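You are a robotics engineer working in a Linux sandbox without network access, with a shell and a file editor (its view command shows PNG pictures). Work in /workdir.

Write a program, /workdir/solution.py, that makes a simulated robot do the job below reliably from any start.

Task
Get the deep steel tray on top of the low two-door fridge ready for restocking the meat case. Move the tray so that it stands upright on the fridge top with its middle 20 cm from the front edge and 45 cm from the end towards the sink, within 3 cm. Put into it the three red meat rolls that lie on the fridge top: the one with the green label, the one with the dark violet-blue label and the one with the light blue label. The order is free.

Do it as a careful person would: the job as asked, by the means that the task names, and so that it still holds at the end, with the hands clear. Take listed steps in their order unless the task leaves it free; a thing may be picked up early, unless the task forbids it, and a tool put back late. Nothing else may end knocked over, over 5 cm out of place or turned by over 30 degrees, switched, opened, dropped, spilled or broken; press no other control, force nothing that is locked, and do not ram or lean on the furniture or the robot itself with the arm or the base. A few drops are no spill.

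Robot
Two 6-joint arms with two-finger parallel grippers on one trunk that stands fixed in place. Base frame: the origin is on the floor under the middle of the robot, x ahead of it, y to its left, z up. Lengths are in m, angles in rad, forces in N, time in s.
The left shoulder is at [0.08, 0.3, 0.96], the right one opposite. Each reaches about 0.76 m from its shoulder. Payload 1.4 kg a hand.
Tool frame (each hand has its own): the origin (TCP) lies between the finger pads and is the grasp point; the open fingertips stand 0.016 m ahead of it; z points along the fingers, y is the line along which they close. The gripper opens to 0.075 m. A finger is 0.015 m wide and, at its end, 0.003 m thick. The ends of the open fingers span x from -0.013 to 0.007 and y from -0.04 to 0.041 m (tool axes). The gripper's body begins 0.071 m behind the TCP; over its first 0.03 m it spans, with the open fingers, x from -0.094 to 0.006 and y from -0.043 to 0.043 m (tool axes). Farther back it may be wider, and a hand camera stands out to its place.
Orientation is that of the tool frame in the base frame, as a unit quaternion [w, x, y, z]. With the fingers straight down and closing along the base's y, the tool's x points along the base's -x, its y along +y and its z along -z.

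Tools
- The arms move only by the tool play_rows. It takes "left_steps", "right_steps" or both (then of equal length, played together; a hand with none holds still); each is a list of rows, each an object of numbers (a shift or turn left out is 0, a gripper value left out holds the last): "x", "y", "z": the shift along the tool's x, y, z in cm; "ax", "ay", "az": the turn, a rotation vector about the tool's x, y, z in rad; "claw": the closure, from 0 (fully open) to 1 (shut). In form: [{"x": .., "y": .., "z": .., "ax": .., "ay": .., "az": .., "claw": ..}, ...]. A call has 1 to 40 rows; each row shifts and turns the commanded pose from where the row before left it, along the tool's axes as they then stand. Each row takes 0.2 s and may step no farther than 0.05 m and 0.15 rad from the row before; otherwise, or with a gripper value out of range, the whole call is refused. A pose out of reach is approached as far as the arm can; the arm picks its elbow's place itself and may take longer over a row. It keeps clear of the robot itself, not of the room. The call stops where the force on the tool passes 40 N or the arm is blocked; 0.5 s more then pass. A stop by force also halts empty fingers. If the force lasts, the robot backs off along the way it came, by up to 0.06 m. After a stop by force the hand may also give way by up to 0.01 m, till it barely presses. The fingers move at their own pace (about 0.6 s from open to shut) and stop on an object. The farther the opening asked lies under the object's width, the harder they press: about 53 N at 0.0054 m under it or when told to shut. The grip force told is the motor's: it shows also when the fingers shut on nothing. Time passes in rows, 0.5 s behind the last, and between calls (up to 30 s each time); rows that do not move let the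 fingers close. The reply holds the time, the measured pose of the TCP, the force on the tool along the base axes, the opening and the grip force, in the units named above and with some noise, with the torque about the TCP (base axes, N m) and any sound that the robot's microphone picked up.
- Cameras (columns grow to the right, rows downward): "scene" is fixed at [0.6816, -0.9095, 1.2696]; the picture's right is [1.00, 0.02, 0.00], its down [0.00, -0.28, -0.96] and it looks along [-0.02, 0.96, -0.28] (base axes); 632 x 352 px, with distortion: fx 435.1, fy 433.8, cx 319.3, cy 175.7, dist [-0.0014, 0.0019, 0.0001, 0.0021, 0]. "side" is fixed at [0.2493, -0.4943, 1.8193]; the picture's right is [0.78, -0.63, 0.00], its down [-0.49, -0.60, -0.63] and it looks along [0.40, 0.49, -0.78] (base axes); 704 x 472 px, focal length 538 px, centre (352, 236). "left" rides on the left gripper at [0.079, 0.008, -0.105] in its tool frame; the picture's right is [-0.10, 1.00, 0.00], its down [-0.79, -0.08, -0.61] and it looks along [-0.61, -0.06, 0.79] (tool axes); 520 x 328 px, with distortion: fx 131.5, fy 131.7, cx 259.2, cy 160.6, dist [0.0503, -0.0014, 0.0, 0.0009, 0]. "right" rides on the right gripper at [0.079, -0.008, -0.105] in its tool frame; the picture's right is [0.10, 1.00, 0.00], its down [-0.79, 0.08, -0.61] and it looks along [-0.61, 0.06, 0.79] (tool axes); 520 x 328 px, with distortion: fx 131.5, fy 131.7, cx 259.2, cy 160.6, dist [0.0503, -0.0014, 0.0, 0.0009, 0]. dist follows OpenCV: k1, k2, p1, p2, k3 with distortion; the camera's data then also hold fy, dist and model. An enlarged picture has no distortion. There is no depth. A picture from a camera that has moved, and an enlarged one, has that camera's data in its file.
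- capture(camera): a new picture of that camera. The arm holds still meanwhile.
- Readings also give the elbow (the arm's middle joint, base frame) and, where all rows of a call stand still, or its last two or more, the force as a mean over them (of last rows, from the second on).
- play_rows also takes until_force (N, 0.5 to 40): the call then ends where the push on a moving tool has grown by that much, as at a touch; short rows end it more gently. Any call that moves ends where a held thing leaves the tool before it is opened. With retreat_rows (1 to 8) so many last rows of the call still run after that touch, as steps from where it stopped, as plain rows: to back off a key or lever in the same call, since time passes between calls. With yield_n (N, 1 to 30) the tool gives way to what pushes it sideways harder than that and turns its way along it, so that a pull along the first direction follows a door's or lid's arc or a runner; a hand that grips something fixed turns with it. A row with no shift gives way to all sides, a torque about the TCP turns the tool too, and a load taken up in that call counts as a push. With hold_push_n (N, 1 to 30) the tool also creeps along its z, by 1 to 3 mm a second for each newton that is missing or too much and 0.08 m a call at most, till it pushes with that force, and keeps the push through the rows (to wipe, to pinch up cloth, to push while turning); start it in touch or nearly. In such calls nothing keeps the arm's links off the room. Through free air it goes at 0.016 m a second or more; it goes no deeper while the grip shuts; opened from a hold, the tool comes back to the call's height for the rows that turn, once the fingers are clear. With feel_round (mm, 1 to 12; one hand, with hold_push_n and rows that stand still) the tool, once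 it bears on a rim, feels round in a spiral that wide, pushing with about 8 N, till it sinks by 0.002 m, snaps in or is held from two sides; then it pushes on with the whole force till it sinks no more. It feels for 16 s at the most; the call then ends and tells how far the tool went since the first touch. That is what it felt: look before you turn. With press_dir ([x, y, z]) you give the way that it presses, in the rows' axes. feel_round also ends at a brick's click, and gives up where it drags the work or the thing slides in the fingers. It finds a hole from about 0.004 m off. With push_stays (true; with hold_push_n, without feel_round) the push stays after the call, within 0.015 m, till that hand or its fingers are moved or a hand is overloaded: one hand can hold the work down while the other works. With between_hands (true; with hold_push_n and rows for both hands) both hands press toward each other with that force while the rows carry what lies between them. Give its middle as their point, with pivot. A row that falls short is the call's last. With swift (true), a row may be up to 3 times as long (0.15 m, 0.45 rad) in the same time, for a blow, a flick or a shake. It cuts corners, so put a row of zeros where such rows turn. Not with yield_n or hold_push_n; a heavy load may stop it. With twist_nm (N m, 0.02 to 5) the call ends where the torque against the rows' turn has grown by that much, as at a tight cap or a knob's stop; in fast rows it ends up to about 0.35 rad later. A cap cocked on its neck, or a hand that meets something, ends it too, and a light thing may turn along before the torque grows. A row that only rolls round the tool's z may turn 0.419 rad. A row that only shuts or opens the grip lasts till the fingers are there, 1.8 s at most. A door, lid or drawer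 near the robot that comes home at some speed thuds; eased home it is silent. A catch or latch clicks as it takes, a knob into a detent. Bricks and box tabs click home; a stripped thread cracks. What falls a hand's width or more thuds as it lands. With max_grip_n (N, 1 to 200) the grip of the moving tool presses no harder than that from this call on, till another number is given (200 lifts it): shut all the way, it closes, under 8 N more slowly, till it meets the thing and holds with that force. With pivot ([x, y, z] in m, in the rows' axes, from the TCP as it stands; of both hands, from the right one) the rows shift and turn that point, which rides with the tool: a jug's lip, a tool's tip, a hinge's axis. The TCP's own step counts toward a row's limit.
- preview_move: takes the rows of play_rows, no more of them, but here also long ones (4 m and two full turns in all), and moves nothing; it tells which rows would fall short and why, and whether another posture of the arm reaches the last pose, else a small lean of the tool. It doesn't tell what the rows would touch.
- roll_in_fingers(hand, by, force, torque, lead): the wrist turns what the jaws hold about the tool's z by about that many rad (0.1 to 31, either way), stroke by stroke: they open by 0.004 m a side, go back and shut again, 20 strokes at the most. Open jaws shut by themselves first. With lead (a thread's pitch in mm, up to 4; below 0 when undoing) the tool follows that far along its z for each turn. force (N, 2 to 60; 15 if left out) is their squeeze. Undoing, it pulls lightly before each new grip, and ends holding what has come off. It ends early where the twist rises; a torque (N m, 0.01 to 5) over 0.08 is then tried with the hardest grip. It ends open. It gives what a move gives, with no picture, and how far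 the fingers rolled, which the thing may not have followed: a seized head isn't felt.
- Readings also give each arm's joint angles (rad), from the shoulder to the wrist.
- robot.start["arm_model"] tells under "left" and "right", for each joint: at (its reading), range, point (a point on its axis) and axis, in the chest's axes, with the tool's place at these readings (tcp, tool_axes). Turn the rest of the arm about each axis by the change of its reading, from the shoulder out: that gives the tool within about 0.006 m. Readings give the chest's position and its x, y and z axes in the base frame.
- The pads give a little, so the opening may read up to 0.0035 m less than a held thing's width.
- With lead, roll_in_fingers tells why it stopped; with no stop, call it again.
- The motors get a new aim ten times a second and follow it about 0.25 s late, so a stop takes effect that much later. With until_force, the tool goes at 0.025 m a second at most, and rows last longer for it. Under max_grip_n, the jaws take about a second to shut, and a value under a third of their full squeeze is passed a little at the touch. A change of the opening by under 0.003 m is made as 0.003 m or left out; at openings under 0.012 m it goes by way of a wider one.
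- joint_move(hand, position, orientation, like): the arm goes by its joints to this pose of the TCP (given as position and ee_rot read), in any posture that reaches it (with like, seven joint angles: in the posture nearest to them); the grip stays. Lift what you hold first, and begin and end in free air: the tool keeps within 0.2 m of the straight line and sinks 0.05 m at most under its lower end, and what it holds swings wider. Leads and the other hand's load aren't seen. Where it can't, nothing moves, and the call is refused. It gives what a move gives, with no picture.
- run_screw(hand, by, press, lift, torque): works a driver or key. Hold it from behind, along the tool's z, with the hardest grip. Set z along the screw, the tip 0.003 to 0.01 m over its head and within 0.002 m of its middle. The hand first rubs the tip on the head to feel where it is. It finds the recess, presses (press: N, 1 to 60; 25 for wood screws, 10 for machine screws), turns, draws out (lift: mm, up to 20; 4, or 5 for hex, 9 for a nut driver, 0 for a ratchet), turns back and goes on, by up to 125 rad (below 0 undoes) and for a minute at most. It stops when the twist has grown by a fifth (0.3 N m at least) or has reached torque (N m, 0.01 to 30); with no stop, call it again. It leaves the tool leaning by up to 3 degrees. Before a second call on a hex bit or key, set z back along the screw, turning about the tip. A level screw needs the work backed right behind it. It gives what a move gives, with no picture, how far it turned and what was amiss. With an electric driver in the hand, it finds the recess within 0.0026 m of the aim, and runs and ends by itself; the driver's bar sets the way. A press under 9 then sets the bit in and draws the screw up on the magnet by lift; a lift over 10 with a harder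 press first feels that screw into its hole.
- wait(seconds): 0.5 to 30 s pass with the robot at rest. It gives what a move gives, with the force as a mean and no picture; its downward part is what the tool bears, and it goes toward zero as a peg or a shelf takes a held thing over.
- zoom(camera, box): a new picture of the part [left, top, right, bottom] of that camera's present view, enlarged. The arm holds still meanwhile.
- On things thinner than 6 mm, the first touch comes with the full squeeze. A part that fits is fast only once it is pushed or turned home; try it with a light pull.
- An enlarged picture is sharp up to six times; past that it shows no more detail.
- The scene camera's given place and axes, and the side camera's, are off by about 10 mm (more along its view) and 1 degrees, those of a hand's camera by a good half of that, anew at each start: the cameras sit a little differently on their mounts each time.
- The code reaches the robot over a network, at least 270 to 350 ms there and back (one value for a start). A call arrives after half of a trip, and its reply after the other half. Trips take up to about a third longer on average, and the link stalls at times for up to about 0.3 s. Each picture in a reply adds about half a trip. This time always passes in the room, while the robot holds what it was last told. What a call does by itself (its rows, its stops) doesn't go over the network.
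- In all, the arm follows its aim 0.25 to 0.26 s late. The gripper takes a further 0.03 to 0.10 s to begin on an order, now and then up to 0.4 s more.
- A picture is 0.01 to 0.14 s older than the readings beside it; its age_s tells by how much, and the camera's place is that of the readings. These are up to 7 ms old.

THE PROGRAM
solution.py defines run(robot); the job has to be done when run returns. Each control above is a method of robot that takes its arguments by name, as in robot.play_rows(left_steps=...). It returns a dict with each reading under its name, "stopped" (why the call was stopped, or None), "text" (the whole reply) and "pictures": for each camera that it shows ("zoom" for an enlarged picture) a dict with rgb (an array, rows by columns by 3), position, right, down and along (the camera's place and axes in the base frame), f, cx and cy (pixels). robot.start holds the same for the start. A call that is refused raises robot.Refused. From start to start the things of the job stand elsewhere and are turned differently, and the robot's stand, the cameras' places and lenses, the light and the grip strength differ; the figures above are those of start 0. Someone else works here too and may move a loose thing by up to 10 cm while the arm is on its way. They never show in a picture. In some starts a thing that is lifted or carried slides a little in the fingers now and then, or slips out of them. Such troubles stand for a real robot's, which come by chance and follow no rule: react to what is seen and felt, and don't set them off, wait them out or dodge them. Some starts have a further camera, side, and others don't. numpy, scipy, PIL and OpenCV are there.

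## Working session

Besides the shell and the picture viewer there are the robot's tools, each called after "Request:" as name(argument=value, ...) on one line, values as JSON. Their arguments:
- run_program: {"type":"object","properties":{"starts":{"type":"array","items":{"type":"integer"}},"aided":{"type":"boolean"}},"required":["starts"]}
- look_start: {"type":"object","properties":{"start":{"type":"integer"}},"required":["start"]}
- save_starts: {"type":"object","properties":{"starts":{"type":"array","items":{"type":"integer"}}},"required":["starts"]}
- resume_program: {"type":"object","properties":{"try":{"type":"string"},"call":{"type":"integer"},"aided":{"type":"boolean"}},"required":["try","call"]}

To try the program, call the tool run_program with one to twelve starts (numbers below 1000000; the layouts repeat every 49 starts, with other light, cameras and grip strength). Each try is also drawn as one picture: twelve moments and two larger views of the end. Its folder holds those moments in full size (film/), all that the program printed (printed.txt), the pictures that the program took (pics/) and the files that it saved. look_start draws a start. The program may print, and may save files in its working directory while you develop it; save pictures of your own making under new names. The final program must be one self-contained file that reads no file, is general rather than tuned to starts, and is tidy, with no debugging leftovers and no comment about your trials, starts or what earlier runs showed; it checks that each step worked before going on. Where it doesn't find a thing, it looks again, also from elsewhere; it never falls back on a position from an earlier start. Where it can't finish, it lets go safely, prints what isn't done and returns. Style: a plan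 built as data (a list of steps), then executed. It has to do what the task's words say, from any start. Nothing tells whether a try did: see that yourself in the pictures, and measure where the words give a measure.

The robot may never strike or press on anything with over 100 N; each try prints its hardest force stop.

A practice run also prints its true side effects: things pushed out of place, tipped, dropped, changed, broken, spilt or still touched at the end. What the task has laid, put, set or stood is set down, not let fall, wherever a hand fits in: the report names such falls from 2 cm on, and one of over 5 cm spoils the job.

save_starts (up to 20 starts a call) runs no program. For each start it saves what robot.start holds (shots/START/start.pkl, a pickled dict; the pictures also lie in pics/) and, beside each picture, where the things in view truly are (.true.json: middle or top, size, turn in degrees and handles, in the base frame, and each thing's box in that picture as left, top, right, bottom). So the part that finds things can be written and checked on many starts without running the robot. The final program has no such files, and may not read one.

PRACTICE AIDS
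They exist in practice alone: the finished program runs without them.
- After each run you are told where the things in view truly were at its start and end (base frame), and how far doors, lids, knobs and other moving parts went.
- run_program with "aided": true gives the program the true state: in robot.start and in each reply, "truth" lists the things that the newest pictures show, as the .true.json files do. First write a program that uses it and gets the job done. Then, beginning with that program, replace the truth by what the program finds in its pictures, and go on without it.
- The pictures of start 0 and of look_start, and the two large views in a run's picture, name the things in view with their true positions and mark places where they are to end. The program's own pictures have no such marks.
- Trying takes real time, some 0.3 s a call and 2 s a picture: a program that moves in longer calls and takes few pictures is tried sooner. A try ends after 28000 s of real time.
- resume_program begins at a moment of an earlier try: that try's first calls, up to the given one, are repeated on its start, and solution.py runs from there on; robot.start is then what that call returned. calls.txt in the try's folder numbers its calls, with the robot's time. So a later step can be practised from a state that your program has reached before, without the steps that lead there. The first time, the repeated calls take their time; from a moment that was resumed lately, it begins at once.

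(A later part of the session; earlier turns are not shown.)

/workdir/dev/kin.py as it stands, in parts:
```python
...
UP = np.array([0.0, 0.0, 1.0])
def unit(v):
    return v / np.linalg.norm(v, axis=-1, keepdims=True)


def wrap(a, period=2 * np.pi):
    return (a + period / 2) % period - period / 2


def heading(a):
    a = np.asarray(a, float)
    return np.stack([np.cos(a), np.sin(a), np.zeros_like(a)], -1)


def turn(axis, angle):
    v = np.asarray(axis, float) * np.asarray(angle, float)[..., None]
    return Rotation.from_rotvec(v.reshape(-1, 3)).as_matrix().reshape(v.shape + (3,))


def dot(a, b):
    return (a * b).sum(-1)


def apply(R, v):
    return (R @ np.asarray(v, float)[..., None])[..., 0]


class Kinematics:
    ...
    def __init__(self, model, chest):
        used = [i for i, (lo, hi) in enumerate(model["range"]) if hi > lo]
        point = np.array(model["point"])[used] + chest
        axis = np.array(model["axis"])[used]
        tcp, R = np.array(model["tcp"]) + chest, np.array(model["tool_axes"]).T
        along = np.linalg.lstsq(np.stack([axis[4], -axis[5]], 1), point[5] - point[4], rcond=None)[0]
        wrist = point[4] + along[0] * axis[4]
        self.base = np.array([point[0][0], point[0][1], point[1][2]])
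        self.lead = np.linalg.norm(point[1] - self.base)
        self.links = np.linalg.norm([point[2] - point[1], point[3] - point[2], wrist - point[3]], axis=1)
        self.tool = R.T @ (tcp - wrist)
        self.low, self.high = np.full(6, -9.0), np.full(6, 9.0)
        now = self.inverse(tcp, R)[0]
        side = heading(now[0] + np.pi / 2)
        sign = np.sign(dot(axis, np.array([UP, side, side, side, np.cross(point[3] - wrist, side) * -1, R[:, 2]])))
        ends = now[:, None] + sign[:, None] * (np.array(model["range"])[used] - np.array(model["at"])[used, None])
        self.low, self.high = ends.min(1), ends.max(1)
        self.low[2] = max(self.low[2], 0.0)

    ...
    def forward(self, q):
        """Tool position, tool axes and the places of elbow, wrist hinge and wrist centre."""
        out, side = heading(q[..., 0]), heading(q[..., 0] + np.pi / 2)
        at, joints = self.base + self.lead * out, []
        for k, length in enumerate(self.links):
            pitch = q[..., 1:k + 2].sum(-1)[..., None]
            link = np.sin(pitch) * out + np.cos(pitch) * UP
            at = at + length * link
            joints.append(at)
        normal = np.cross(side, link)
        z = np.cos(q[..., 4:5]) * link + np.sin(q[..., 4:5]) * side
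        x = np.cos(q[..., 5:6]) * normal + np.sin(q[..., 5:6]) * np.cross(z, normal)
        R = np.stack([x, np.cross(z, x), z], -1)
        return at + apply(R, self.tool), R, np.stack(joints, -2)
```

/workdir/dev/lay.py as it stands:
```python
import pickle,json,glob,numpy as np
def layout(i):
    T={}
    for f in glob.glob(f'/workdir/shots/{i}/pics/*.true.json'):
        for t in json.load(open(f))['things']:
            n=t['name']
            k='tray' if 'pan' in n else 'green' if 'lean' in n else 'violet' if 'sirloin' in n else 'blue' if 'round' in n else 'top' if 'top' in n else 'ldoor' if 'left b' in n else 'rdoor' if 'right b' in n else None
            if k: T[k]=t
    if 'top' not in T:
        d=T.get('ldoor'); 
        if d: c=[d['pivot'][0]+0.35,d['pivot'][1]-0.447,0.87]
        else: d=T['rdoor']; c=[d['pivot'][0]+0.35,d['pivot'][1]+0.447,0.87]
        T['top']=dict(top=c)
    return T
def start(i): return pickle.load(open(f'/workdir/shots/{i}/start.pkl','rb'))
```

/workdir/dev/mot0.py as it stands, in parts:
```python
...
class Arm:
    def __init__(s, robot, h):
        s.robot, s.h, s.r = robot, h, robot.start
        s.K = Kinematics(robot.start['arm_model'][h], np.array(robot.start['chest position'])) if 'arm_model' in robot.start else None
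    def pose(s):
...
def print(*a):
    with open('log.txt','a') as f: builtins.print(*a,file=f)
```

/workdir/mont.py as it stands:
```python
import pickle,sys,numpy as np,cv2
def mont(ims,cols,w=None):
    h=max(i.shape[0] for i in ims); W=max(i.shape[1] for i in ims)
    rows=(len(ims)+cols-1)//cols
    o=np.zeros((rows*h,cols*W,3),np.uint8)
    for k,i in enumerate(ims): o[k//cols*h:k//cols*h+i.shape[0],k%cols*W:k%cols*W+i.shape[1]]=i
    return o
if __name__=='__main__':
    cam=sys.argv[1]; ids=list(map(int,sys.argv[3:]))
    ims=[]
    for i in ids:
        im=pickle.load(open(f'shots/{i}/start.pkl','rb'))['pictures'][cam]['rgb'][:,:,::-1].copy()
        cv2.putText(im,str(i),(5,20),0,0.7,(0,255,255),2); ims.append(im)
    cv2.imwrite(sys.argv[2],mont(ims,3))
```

View /tmp/m.png

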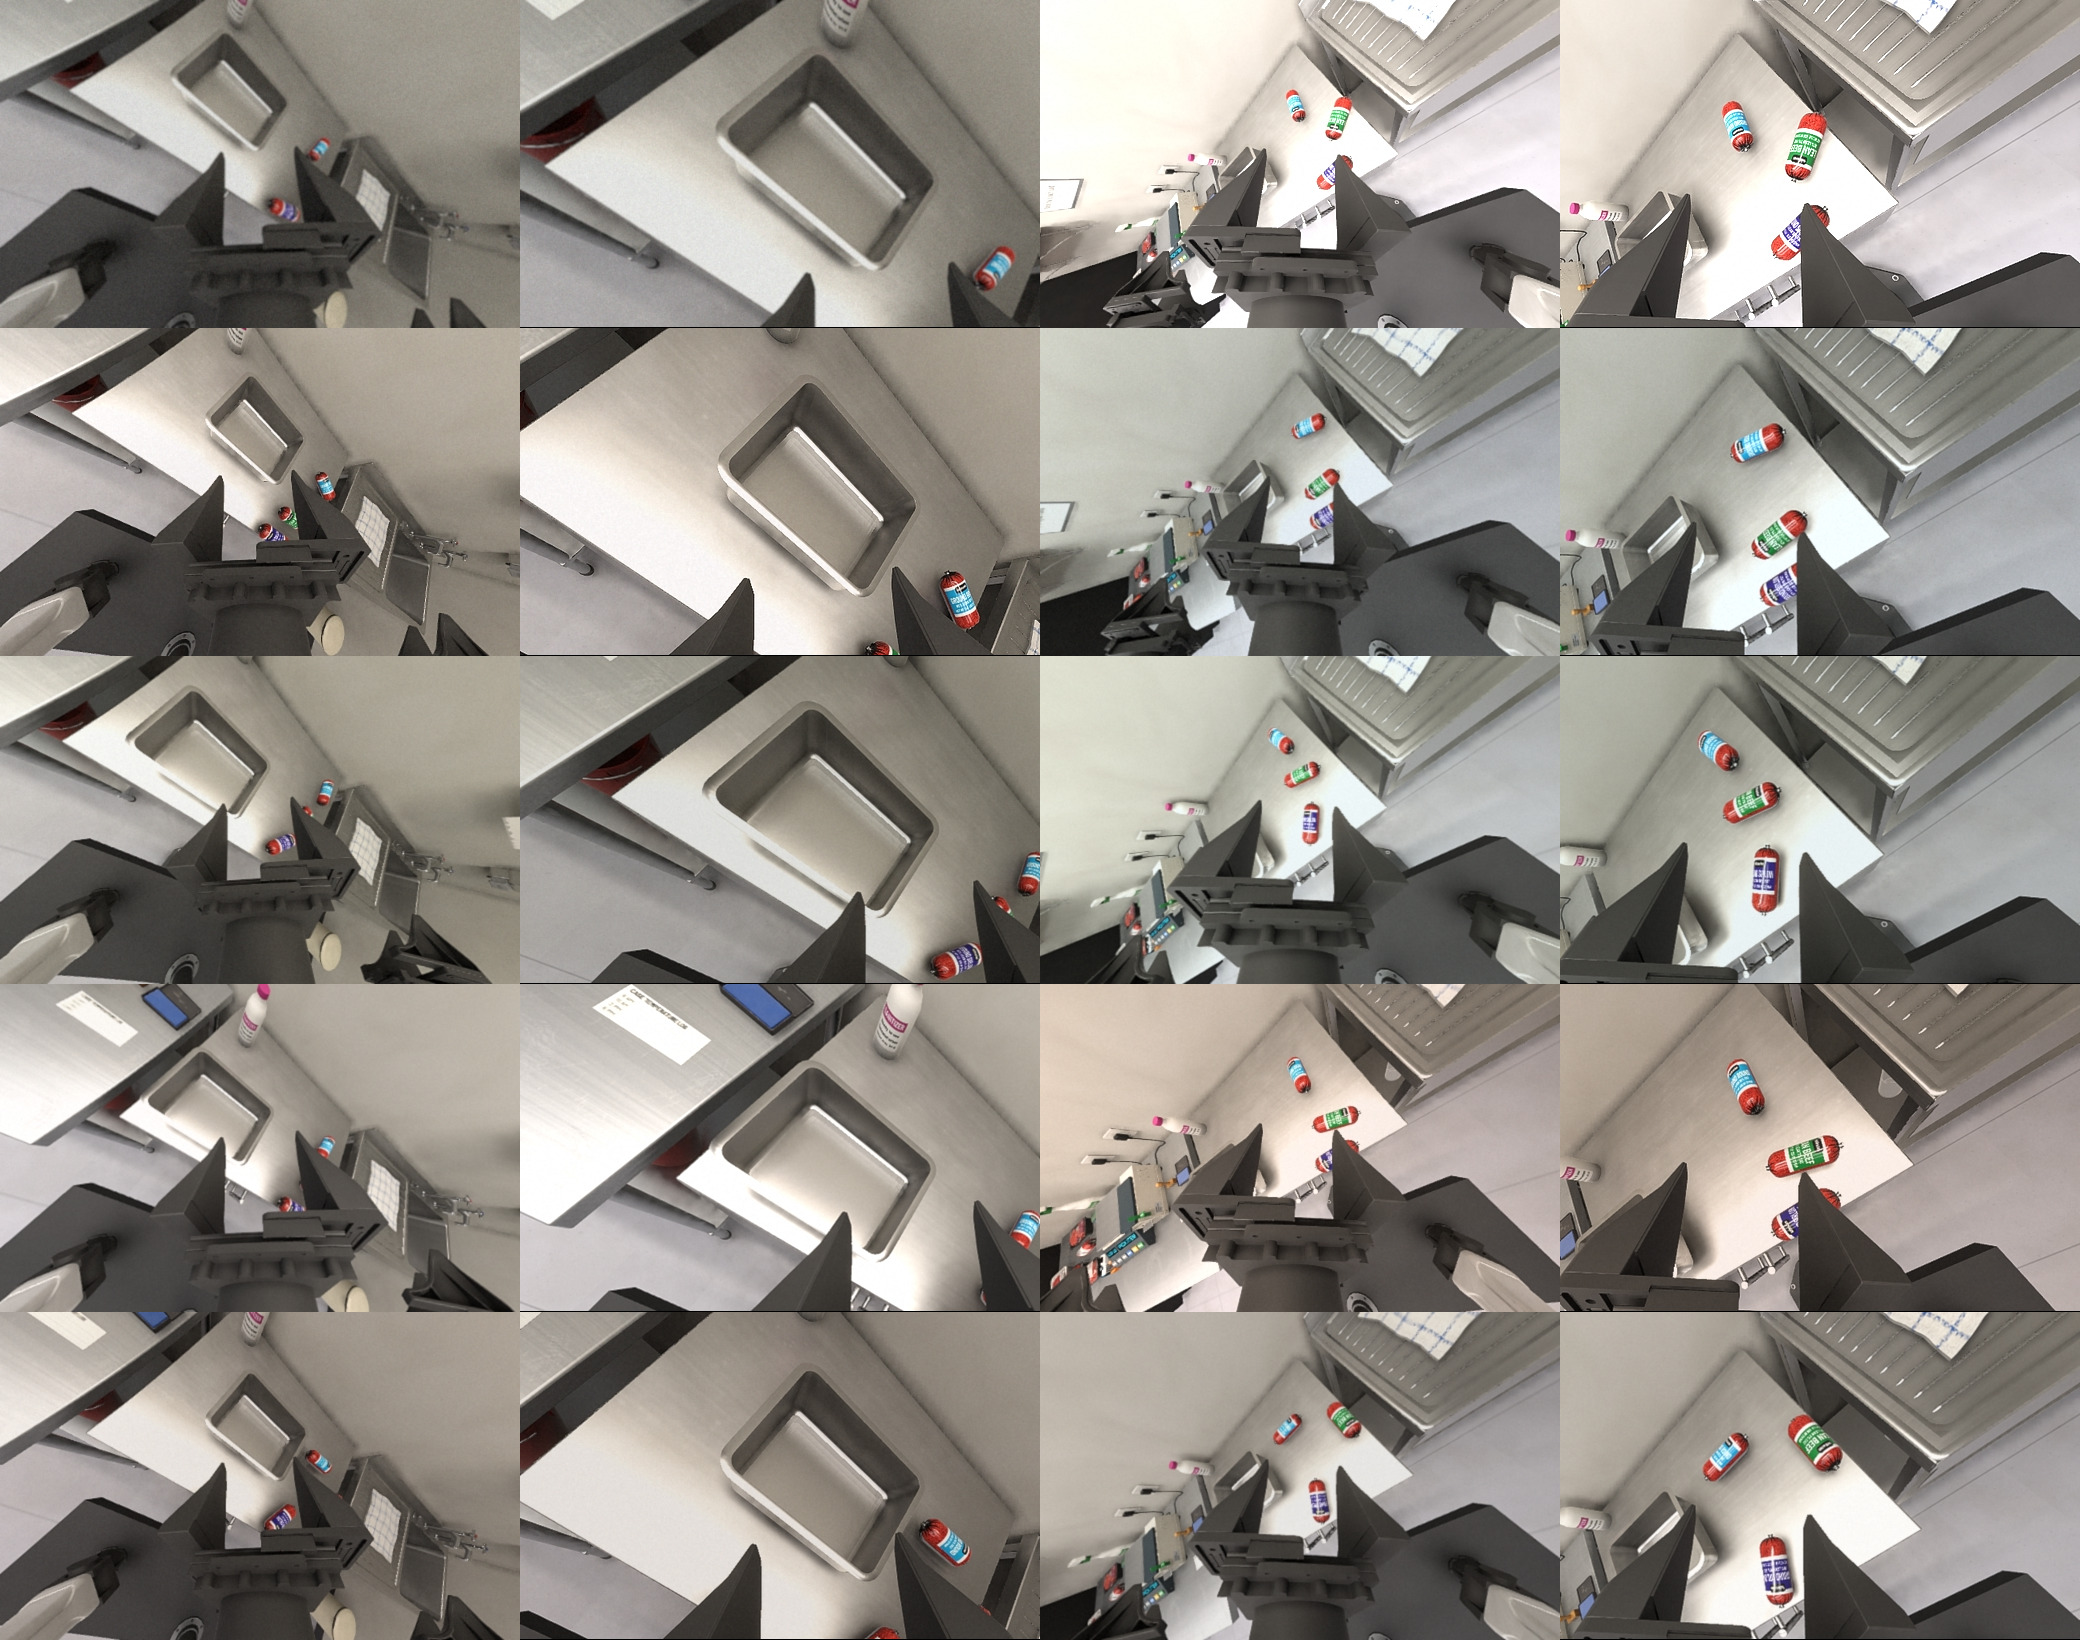

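```bash
cd /workdir; cat > dev/vis.py <<'E'
import cv2
from scipy.ndimage import map_coordinates

TOP_HEIGHT, TOP_HALF = 0.87, np.array([0.35, 0.45])
TRAY_HALF, TRAY_HEIGHT, FLANGE, TRAY_CORNER = np.array([0.1325, 0.1625]), 0.10, 0.014, 0.03
ROLL_RADIUS, ROLL_HALF = 0.031, 0.045
DIRECTIONS = 24
RANDOM = np.random.default_rng(0)


def place(points, pose):
    """Points of a thing in the base frame, for poses (x, y, yaw) on the fridge top."""
    pose = np.asarray(pose)[..., None, :]
    c, s = np.cos(pose[..., 2]), np.sin(pose[..., 2])
    x, y, z = np.moveaxis(points, -1, 0)
    return np.stack([pose[..., 0] + c * x - s * y, pose[..., 1] + s * x + c * y, TOP_HEIGHT + z + 0 * c], -1)


def local(points, pose):
    """Base-frame points in the frame of a thing at (x, y, yaw) on the fridge top."""
    return (np.asarray(points) - [pose[0], pose[1], TOP_HEIGHT]) @ turn(UP, pose[2])


def outline(half, corner, height, spacing, contrast):
    """Edge samples round a rounded rectangle, as rows of point, tangent and contrast (+1: brighter inside)."""
    rows = []
    for k in range(4):
        out, along = heading(k * np.pi / 2), heading((k + 1) * np.pi / 2)
        depth, length = half[k % 2], half[1 - k % 2] - corner
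        count = max(2, round(2 * length / spacing))
        for s in (np.arange(count) + 0.5) / count * 2 * length - length:
            rows.append([*(depth * out + s * along + height * UP), *along, contrast])
        if corner:
            bend = (depth - corner) * out + length * along + corner * unit(out + along)
            rows.append([*(bend + height * UP), *unit(along - out), contrast])
    return np.array(rows)


class Picture:
    """One picture with its lens, its edges sorted by direction and its colour maps."""

    def __init__(self, data):
        self.rgb = np.asarray(data["rgb"])
        self.size = np.array(self.rgb.shape[1::-1])
        self.focal = np.array([data["f"], data.get("fy", data["f"])])
        self.centre = np.array([data["cx"], data["cy"]])
        self.dist = np.zeros(5) if data.get("dist") is None else np.array(data["dist"], float)
        self.clear = np.ones(self.rgb.shape[:2], np.uint8)
        self.tables = None

    def pixels(self, seen):
        """Pixels of points in the camera's frame; those behind it land outside the picture."""
        depth = np.maximum(seen[..., 2], 1e-3)
        x, y = seen[..., 0] / depth, seen[..., 1] / depth
        r2 = np.minimum(x * x + y * y, 9.0)
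        k1, k2, p1, p2, _ = self.dist
        gain = 1 + r2 * (k1 + k2 * r2) + 2 * (p1 * y + p2 * x)
        return np.stack([x * gain + p2 * r2, y * gain + p1 * r2], -1) * self.focal + self.centre

    def rays(self, pixels):
        """Unit rays in the camera's frame."""
        rays = np.concatenate([(pixels - self.centre) / self.focal, np.ones_like(pixels[..., :1])], -1)
        for _ in range(12):
            rays[..., :2] += 0.7 * (pixels - self.pixels(rays)) / self.focal
        return unit(rays)

    def index(self, pixels):
        """Rows, columns, and whether the pixels are in the picture and not covered by the robot."""
        inside = (pixels[..., 0] > 1) & (pixels[..., 1] > 1) & (pixels[..., 0] < self.size[0] - 2) & (pixels[..., 1] < self.size[1] - 2)
        at = (np.where(inside[..., None], pixels, 0) + 0.5).astype(np.int32)
        return at[..., 1], at[..., 0], inside & (self.clear[at[..., 1], at[..., 0]] > 0)

    def edges(self):
        """Edge points, and for each direction and pixel the distance to and the number of the nearest one."""
        if self.tables is None:
            grey = cv2.GaussianBlur(self.rgb.astype(np.float32).mean(2), (0, 0), 1.0)
            gx, gy = cv2.Sobel(grey, cv2.CV_32F, 1, 0) / 8, cv2.Sobel(grey, cv2.CV_32F, 0, 1) / 8
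            strength = np.hypot(gx, gy)
            floor = max(0.8, 2.5 * np.percentile(strength[(grey > 90) & (grey < 240)], 35))
            thin = cv2.Canny(np.int16(gx * 50), np.int16(gy * 50), floor * 50, floor * 100, L2gradient=True)
            row, col = np.nonzero(thin)
            way = unit(np.stack([gx[row, col], gy[row, col]], 1))
            a, b, c = (map_coordinates(strength, [row + k * way[:, 1], col + k * way[:, 0]], order=1, mode="nearest") for k in (-1, 0, 1))
            points = np.stack([col, row], 1) + way * np.clip((a - c) / np.minimum(2 * (a - 2 * b + c), -1e-3), -0.7, 0.7)[:, None]
            angle = np.arctan2(way[:, 1], way[:, 0])
            distance = np.full((DIRECTIONS, *grey.shape), 99.0, np.float32)
            nearest = np.zeros(distance.shape, np.int32)
            for k in range(DIRECTIONS):
                chosen = np.flatnonzero(np.abs(wrap(angle - k * 2 * np.pi / DIRECTIONS)) < 0.3)
                if len(chosen):
                    free = np.ones(grey.shape, np.uint8)
                    free[row[chosen], col[chosen]] = 0
                    distance[k], label = cv2.distanceTransformWithLabels(free, cv2.DIST_L2, 5, labelType=cv2.DIST_LABEL_PIXEL)
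                    nearest[k] = chosen[label - 1]
            self.tables = points, distance, nearest
        return self.tables

    def match(self, start, end, contrast):
        """For model edges from start to end (pixels): distance to and number of the nearest like edge, and visibility."""
        _, distance, nearest = self.edges()
        row, col, visible = self.index(start)
        way = end - start
        k = np.round(np.arctan2(-way[..., 0], way[..., 1]) * DIRECTIONS / (2 * np.pi)).astype(np.int32)
        inner, outer = (k % DIRECTIONS, row, col), ((k + DIRECTIONS // 2) % DIRECTIONS, row, col)
        a, b = np.where(contrast >= 0, distance[inner], 99), np.where(contrast <= 0, distance[outer], 99)
        return np.minimum(a, b), np.where(a <= b, nearest[inner], nearest[outer]), visible


class View:
    """Pictures from one place of one camera, and the error of that place (shift, turn about a pivot)."""

    def __init__(self, data, spread, pivot=None, offset=0.0):
        self.axes = np.array([data["right"], data["down"], data["along"]], float)
        self.position = np.array(data["position"], float) + offset
        self.pivot = self.position if pivot is None else pivot
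        self.spread = np.repeat(spread, 3)
        self.error = np.zeros(6)
        self.pictures = [Picture(data)]

    def camera(self, error=None):
        """The camera's corrected position and axes (rows)."""
        error = self.error if error is None else error
        R = turn(error[..., 3:], 1.0)
        return self.pivot + error[..., :3] + apply(R, self.position - self.pivot), self.axes @ np.swapaxes(R, -1, -2)

    def seen(self, points, error=None):
        position, axes = self.camera(error)
        return (points - position[..., None, :]) @ np.swapaxes(axes, -1, -2)

    def project(self, picture, model, pose, error=None):
        """Both ends of each model edge sample in pixels."""
        return (picture.pixels(self.seen(place(model[:, :3] + d * model[:, 3:6], pose), error)) for d in (0.0, 0.005))

    def support(self, model, pose, error=None, slack=1.5):
        """How many samples of the model lie on edges, and how many are in sight, as a mean over the pictures."""
        found = total = 0
        for picture in self.pictures:
            distance, _, visible = picture.match(*self.project(picture, model, pose, error), model[:, 6])
            found = found + (visible / (1 + (distance / slack) ** 2)).sum(-1)
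            total = total + visible.sum(-1)
        return found / len(self.pictures), total / len(self.pictures)


def adjust(views, models, poses, spreads, slacks=(4, 3, 2, 2, 1.5, 1, 1, 1), anchors=None):
    """Fit the things' poses and the views' errors to the edges together. Returns the poses."""
    count = len(models)
    state = np.concatenate([np.ravel(poses)] + [view.error for view in views])
    anchor = np.concatenate([np.ravel(poses if anchors is None else anchors), np.zeros(6 * len(views))])
    firmness = np.concatenate([np.ravel(spreads)] + [view.spread for view in views]) ** -2.0
    nudges = np.vstack([np.zeros(9), np.eye(9) * 1e-5])
    for slack in slacks:
        normal, pull = np.diag(firmness), firmness * (anchor - state)
        for v, view in enumerate(views):
            for m, model in enumerate(models):
                which = np.r_[3 * m:3 * m + 3, 3 * count + 6 * v:3 * count + 6 * v + 6]
                trial = state[which] + nudges
                for picture in view.pictures:
                    start, end = view.project(picture, model, trial[:, :3], trial[:, 3:])
                    distance, number, visible = picture.match(start[0], end[0], model[:, 6])
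                    use = visible & (distance < 3 * slack)
                    across = unit((end[0] - start[0])[use] + 1e-9)[:, ::-1] * [1, -1]
                    miss = dot(picture.edges()[0][number[use]] - start[0, use], across)
                    slope = dot(start[1:, use] - start[0, use], across) / 1e-5
                    weight = 0.3 / (1 + (miss / slack) ** 2) ** 2
                    normal[np.ix_(which, which)] += (slope * weight) @ slope.T
                    pull[which] += slope @ (weight * miss)
        state = state + np.linalg.solve(normal, pull)
    for view, error in zip(views, state[3 * count:].reshape(-1, 6)):
        view.error = error
    return state[:3 * count].reshape(-1, 3)
E
cat > dev/vtest0.py <<'E'
import sys,glob,pickle,time; sys.path.insert(0,'/workdir/dev');sys.path.insert(0,'/workdir')
from kin import *
from lay import *
from mont import mont
exec(open('/workdir/dev/vis.py').read())
np.set_printoptions(precision=1,suppress=True,linewidth=150)
TOP=outline(TOP_HALF,0,0,0.025,0)
TRAY=np.vstack([outline(TRAY_HALF,TRAY_CORNER,TRAY_HEIGHT,0.02,0),outline(TRAY_HALF-FLANGE,TRAY_CORNER-FLANGE,TRAY_HEIGHT,0.02,-1)])
def draw(view,pic,models,poses,k=2):
    im=cv2.resize(pic.rgb[:,:,::-1],None,fx=k,fy=k,interpolation=cv2.INTER_CUBIC)
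    for m,p in zip(models,poses):
        a,b=view.project(pic,m,np.array(p));d,_,vis=pic.match(a,b,m[:,6])
        for u,dd,v in zip(a,d,vis):
            if v: cv2.circle(im,tuple(((u+0.5)*k*16-8).astype(int)),16,(0,255,0) if dd<1.5 else (0,0,255),-1,cv2.LINE_AA,4)
    return im
def calibrated(d):
    i=int(d.split('start')[1]);T=layout(i);o=pickle.load(open(d+'/data.pkl','rb'))
    top=[*T['top']['top'][:2],0];tray=[*T['tray']['centre'][:2],np.radians(T['tray']['yaw']+90)]
    V={}
    for c in ('left','right','scene','side'):
        hand=c in('left','right')
        v=View(o['pics'][c],(0.007,0.05) if hand else (0.01,0.015),np.array(o['r'][c+'_position']) if hand else None)
        if hand: v.pictures.append(Picture(o['pics'][c+'_zoom']))
        E=RANDOM.normal(size=(4000,6))*v.spread*0.8
        sc=v.support(TOP[::2],top,E,4)[0]+v.support(TRAY[::2],tray,E,4)[0]
        best=(-1,)
        for e in E[np.argsort(-sc)[:10]]:
            v.error=e;adjust([v],[TOP,TRAY],[top,tray],np.full((2,3),1e-5))
            s=v.support(TOP,top)[0]+v.support(TRAY,tray)[0]
            if s>best[0]: best=(s,v.error)
        v.error=best[1];V[c]=v
    return i,V,top,tray,T,o
if __name__=='__main__':
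  ims=[];out=[]
  for d in sorted(glob.glob('/workdir/runs/009_*')):
    i,V,top,tray,T,o=calibrated(d)
    print(i,*[f"{c[:2]} {v.error[:3]*1000}{np.degrees(v.error[3:])}" for c,v in V.items()])
    out.append((i,{c:v.error for c,v in V.items()}))
    if i in(1,43): ims+=[draw(V[c],V[c].pictures[-1],[TOP,TRAY],[top,tray],1.5) for c in('left','right','scene')]
  cv2.imwrite('/tmp/m.png',mont([ims[k] for k in (0,3,1,4,2,5)],2));pickle.dump(dict(out),open('/tmp/cal.pkl','wb'))
E
time python3 dev/vtest0.py
```

```text
0 le [ 3.7  3.3 -6.9][0.4 1.9 1.2] ri [-9.6  0.5  6.4][ 3.9 -2.7 -0.4] sc [0.4 0.3 4.8][-0.4  0.5  0.4] si [-12.2  -2.5   6.9][-0.7 -0.4 -0.5]
1 le [-0.9  2.3 -3.3][-0.7  2.2  1.5] ri [-9.7 -4.3 14.6][ 2.5 -2.5  0.6] sc [ -0.5 -15.5   8.6][-0.1 -0.4 -0.7] si [6.1 2.  3.1][-0.4 -0.1  0.3]
14 le [-11.4  -3.9   6.7][-1.1  1.2 -0.8] ri [ 1.5 11.2  0.2][ 0.2  1.1 -3.2] sc [-8.5  5.9 -1.5][0.7 0.3 0.3] si [ 5.4 10.2  8.7][-0.5  0.1 -0.6]
2 le [-3.2 -4.5  6.7][ 2.9 -1.9 -0.6] ri [-2.8  2.8 -8.6][-4.1  2.4  1.8] sc [10.4 -0.4 -9.9][ 0.7  0.3 -0.1] si [-2.9 -2.2  4.2][ 0.3 -0.   0.1]
20 le [ 2.5  3.3 -4. ][1.5 2.8 0.1] ri [-1.4 -3.6  3.9][-1.3 -1.  -1.5] sc [ 6.7 -6.5 -0.6][ 0.7 -0.2  0.4] si [ -0.8 -14.3  18.5][-0.1 -0.  -0.1]
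39 le [-7.4 -2.4  7.8][-1.6 -1.7  1.5] ri [-13.2  10.8   9.3][-2.7 -1.3  1.5] sc [ 5.6 21.2 -9.5][-0.2 -0.1 -0.2] si [-1.6 -6.2 -2.8][0.  0.1 0.6]
4 le [-13.7  -0.6   8.3][-1.3 -2.2 -2. ] ri [-4.7 -4.2  1.7][-0.9  0.8  0.5] sc [ -5.3 -10.3  15.6][-0.2  0.   0. ] si [-0.2 -1.   9.5][0.1 0.  0.1]
43 le [-10.4  -0.6   1.6][-0.9 -1.4  1.4] ri [-12.7   3.8   9.8][ 0.  -3.3  1. ] sc [ -5.4 -11.8   0.4][-1.2  1.1  0.3] si [2.4 4.  6. ][-0.4 -0.7 -0. ]
45 le [-7.4 -0.4 -1.9][-0.3 -1.   2.5] ri [ 1.3 -2.3 -3.5][-3.3  0.9 -0.3] sc [-1.7 -1.6  4. ][ 0.2 -1.1  0.6] si [ 0.6  2.7 -2.8][-0.  -0.  -0.2]
52 le [ 0.7  4.3 -7.4][-0.2  3.   0.1] ri [-10.2  -2.3  14. ][-1.9 -2.2  0.6] sc [ -1.6  -3.9 -14.4][-0.3  0.3 -0.3] si [-0.9  5.2  4.7][0.2 0.  0.3]
57 le [16.8 -8.9 -6.8][ 1.3  1.7 -0.9] ri [-5.9 -2.5 -1.5][ 0.4 -0.4 -0.2] sc [ -4.1 -21.2   4.3][-0.5 -0.6 -0.2] si [ -3.1 -12.8   6.8][-0.7 -0.   0.5]
6 le [-1.   3.7 -3. ][1.3 2.  0.2] ri [ 4.1 -9.  -9.4][-3.7  2.  -1.5] sc [ 0.7  5.3 11.5][ 1.2  0.4 -0.3] si [-4.5 -1.1 11.6][-0.4  0.7 -0.1]
real	0m15.741s
user	0m15.128s
sys	0m0.650s
```

View /tmp/m.png

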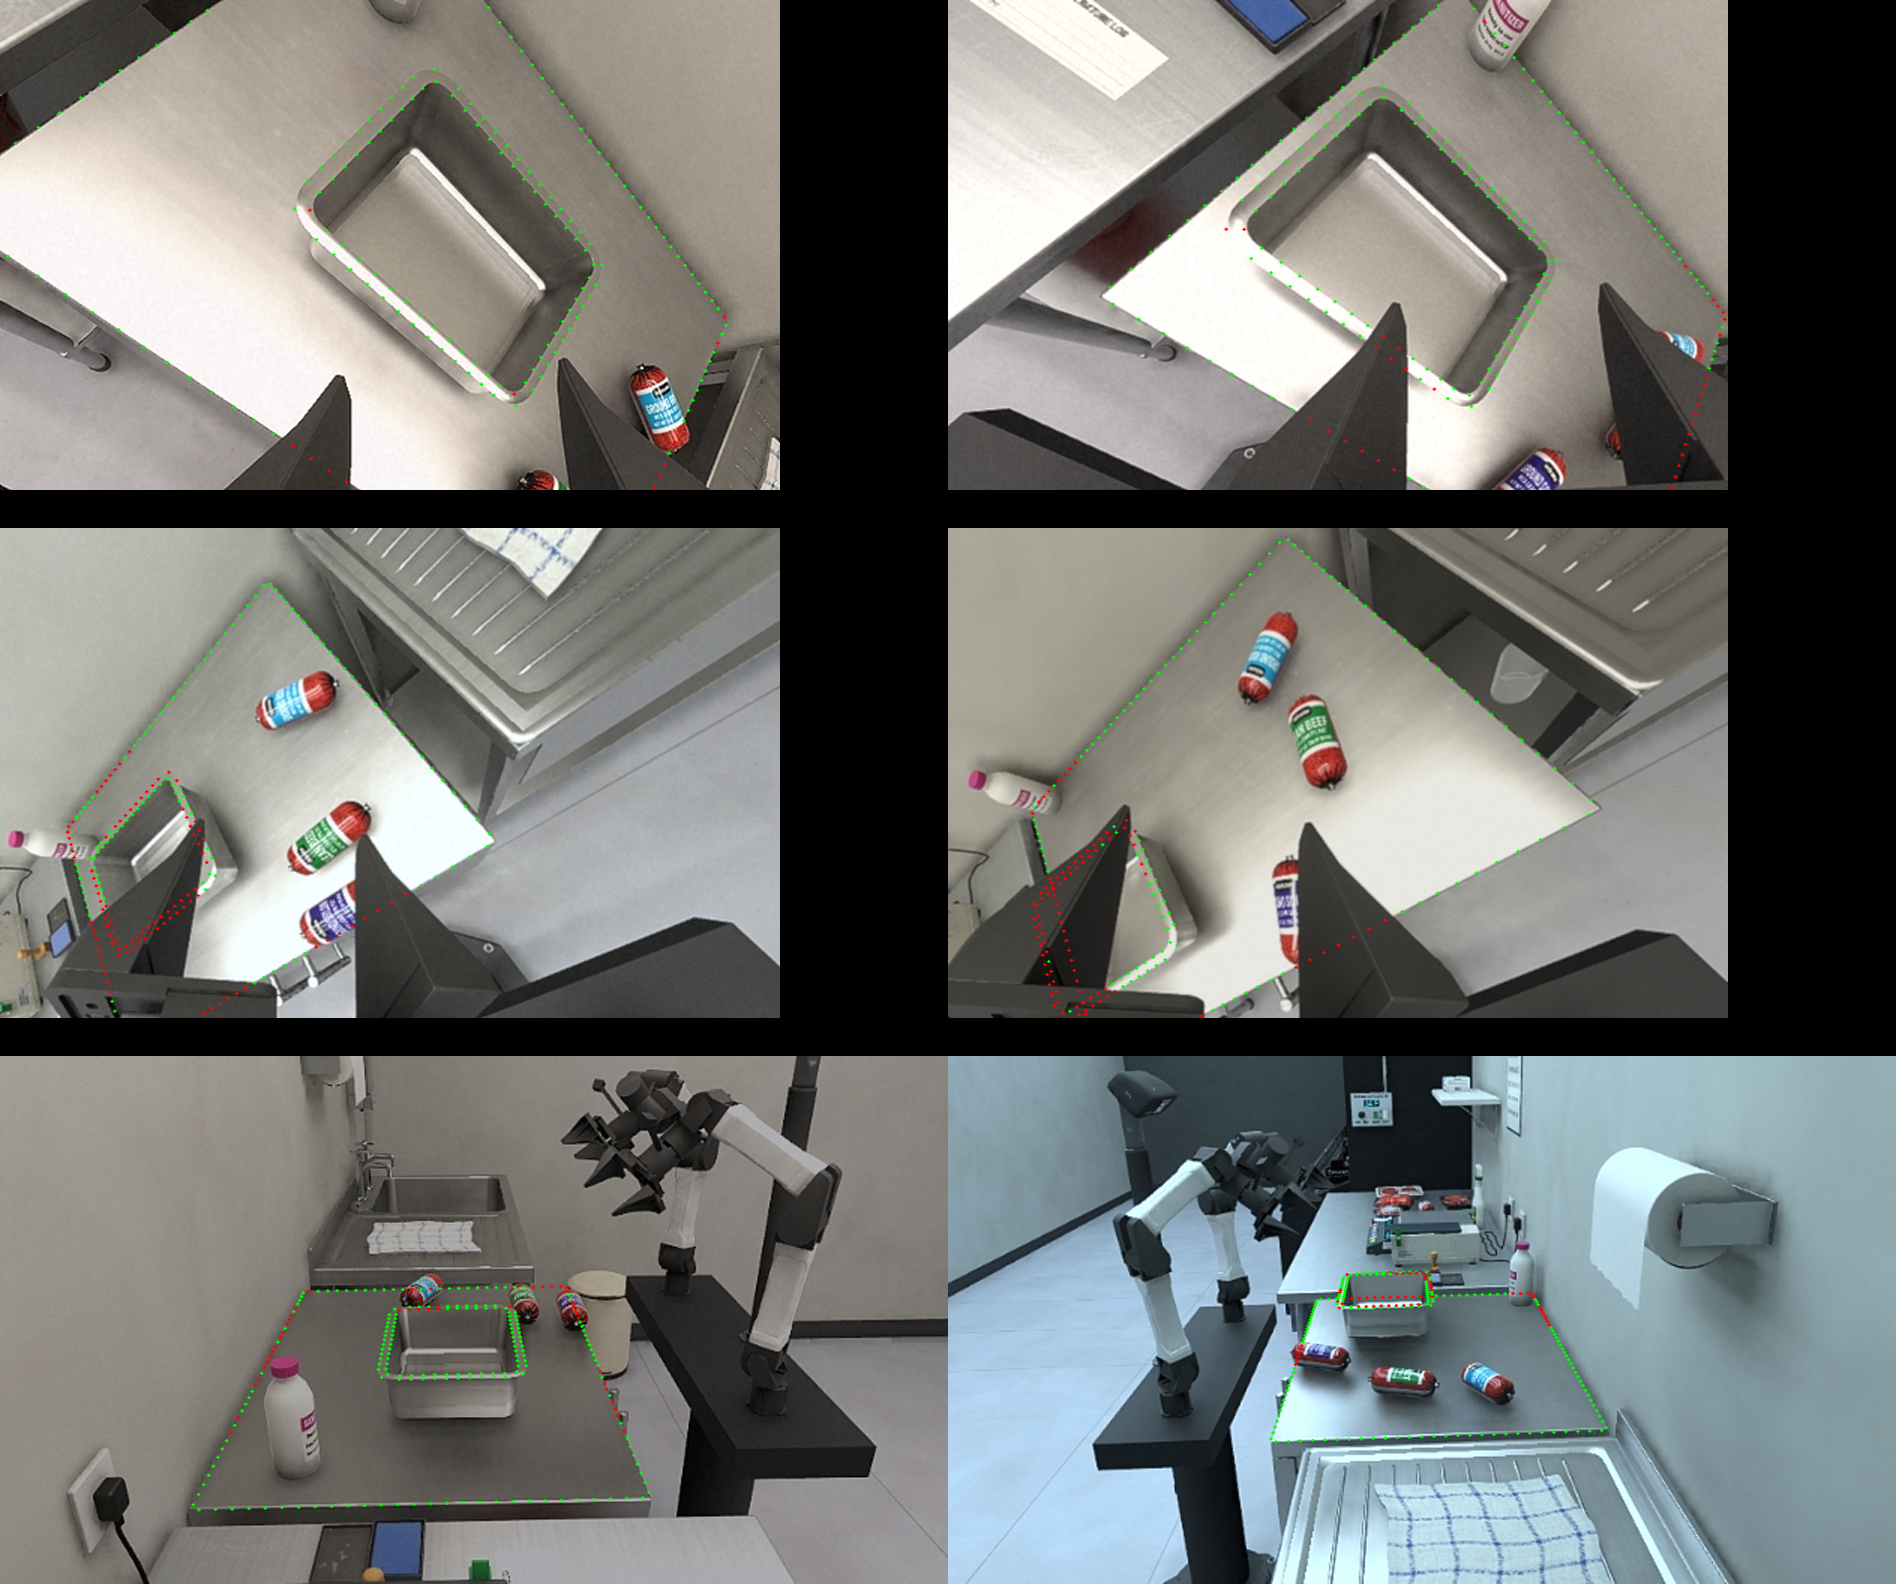

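```bash
cd /workdir; cat > /tmp/t.py <<'E'
exec(open('/workdir/dev/vtest0.py').read().split("if __name__")[0])
cal=pickle.load(open('/tmp/cal.pkl','rb'))
# rectified mean images
acc={}
for d in sorted(glob.glob('/workdir/runs/009_*')):
    i=int(d.split('start')[1]);T=layout(i);o=pickle.load(open(d+'/data.pkl','rb'))
    top=[*T['top']['top'][:2],0];tray=[*T['tray']['centre'][:2],np.radians(T['tray']['yaw']+90)]
    for c in('left','right'):
        v=View(o['pics'][c],(0.007,0.05),np.array(o['r'][c+'_position']));v.error=cal[i][c];pic=Picture(o['pics'][c+'_zoom'])
        g=pic.rgb.astype(np.float32).mean(2)
        for name,half,z,pose in(('top',TOP_HALF,0,top),('tray',TRAY_HALF,0.1,tray)):
            if name=='tray' and c=='right': continue
            for k in range(4):
                out,al=heading(k*np.pi/2),heading((k+1)*np.pi/2);L=half[1-k%2]-0.04
                off=np.arange(-0.024,0.0161,0.002);s=np.linspace(-L,L,40)
                X=(half[k%2]+off)[None,:,None]*out+s[:,None,None]*al+z*UP
                u=pic.pixels(v.seen(place(X.reshape(-1,3),pose)));ok=pic.index(u)[2].reshape(40,-1).all(1)
                val=map_coordinates(g,[u[:,1],u[:,0]],order=1).reshape(40,-1)[ok]
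                val=val[val[:,:5].mean(1)>0.35*np.percentile(g,80)]
                if len(val)>5: acc.setdefault((name,['back','far','front','sink'][k],c),[]).append(np.median(np.diff(val,axis=1),0))
np.set_printoptions(precision=0,linewidth=200)
print(' '*28,(off[1:]-0.001)*1000)
for k,v in acc.items(): print(f"{str(k):28s}",np.median(v,0),len(v))
# gripper silhouettes
ims=[]
for h in('left','right'):
    st=np.stack([start(i)['pictures'][h]['rgb'].mean(2) for i in range(60)]+[pickle.load(open(d+'/data.pkl','rb'))['pics'][h]['rgb'].mean(2) for d in glob.glob('/workdir/runs/009_*')])
    m=(st<95).mean(0);im=cv2.resize(np.uint8(m*255)[130:328,120:400],None,fx=3.4,fy=3.4,interpolation=cv2.INTER_CUBIC);im=cv2.cvtColor(im,8)
    for x in range(120,400,20):
        for y in range(140,328,20): cv2.circle(im,(int((x-120+.5)*3.4),int((y-130+.5)*3.4)),2,(0,0,255),-1)
    ims.append(im)
cv2.imwrite('/tmp/m.png',mont(ims,2))
np.set_printoptions(precision=4)
for i in (0,5,9):
  s=start(i)
  for h in('left','right'):
    p=s['pictures'][h];R=np.array(s['arm_model'][h]['tool_axes']).T
    print(h,R.T@(p['position']-s[h+'_position']),*[R.T@p[k] for k in('right','down','along')],p['f'],p['cx'],p['cy'])
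E
python3 /tmp/t.py
```

```text
                             [-23. -21. -19. -17. -15. -13. -11.  -9.  -7.  -5.  -3.  -1.   1.   3.   5.   7.   9.  11.  13.  15.]
('top', 'back', 'left')      [-1. -1. -1. -1. -1. -1. -1. -1. -1. -1. -2. -5. -6. -4. -1.  1.  2.  2.  2.  2.] 12
('top', 'far', 'left')       [ -1.  -0.  -0.  -0.  -0.  -0.  -0.  -1.  -1.  -0.  -3. -79. -42.   0.   0.  -1.  -0.  -0.  -0.  -0.] 10
('top', 'front', 'left')     [  0.  -0.  -0.  -0.  -0.   0.  -0.  -0.   0.  -0. -10. -72. -17.  -2.  -1.  -1.   1.   1.   1.   1.] 12
('top', 'sink', 'left')      [  0.  -0.  -0.  -0.  -0.  -0.   0.   0.   0.  -0.  -5. -11.  -8.  -5.  -1.  -0.   0.  -0.  -0.  -0.] 11
('tray', 'back', 'left')     [ 1.  2.  1.  0. 10. 23. 10. -3. -2. -1. -0.  2.  6.  3. -0.  0.  0.  0.  0. -0.] 8
('tray', 'far', 'left')      [ 0.  1.  1. -0. 37. 29. -5. -3. -1. -1. -1.  3. 19.  0.  0.  0.  0.  0.  0.  0.] 12
('tray', 'front', 'left')    [  0.   1.   1.   0.  11.  37.  22.   3.  -0.  -0.  -1. -30. -43.  -5.   1.   2.  -1.  -3.   3.   2.] 12
('tray', 'sink', 'left')     [-0.  0. -0.  0. 19. 31.  3. -4. -2. -2. -2.  3. 15.  6. -1. -0. -0. -0. -0. -0.] 12
('top', 'back', 'right')     [-1. -1. -1. -1. -1. -1. -0. -0. -0. -0. -1. -2. -3. -3. -2. -1.  1.  1.  1.  2.] 12
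('top', 'far', 'right')      [-0. -0.  0.  0.  0.  0.  1.  1.  0. -0. -3. -3. -6. -7. -4. -1.  0.  0.  0.  1.] 12
('top', 'front', 'right')    [ -0.  -0.   0.  -0.  -0.  -0.  -0.  -0.   0.  -1. -11. -42. -26.  -1.  -1.  -1.  -0.  -0.  -0.  -0.] 12
('top', 'sink', 'right')     [ -0.  -0.  -0.  -0.   0.  -0.  -0.  -0.   0.   1.  -5. -34. -45. -13.   1.   0.  -0.  -0.  -0.  -0.] 12
left [ 0.0788  0.0084 -0.1054] [-0.0972  0.9952  0.0003] [-0.7867 -0.0766 -0.6125] [-0.6096 -0.0598  0.7905] 131.5 259.2 160.6
right [ 0.0795 -0.0079 -0.1055] [0.0976 0.9952 0.0003] [-0.787   0.0773 -0.6121] [-0.6091  0.0594  0.7907] 131.5 259.2 160.6
left [ 0.0799  0.0076 -0.1052] [-0.0977  0.9952  0.0006] [-0.7872 -0.0769 -0.612 ] [-0.6091 -0.0603  0.7908] 131.5 259.2 160.6
right [ 0.0788 -0.0081 -0.1056] [0.0972 0.9952 0.0005] [-0.7869  0.0772 -0.6122] [-0.6093  0.0592  0.7907] 131.5 259.2 160.6
left [ 0.0793  0.0086 -0.1055] [-0.0959  0.9954 -0.0021] [-0.7878 -0.0772 -0.611 ] [-0.6084 -0.0568  0.7916] 131.5 259.2 160.6
right [ 0.0789 -0.0083 -0.105 ] [ 0.0991  0.9952 -0.0024] [-0.7875  0.077  -0.6117] [-0.6084  0.0624  0.7912] 131.5 259.2 160.6
```

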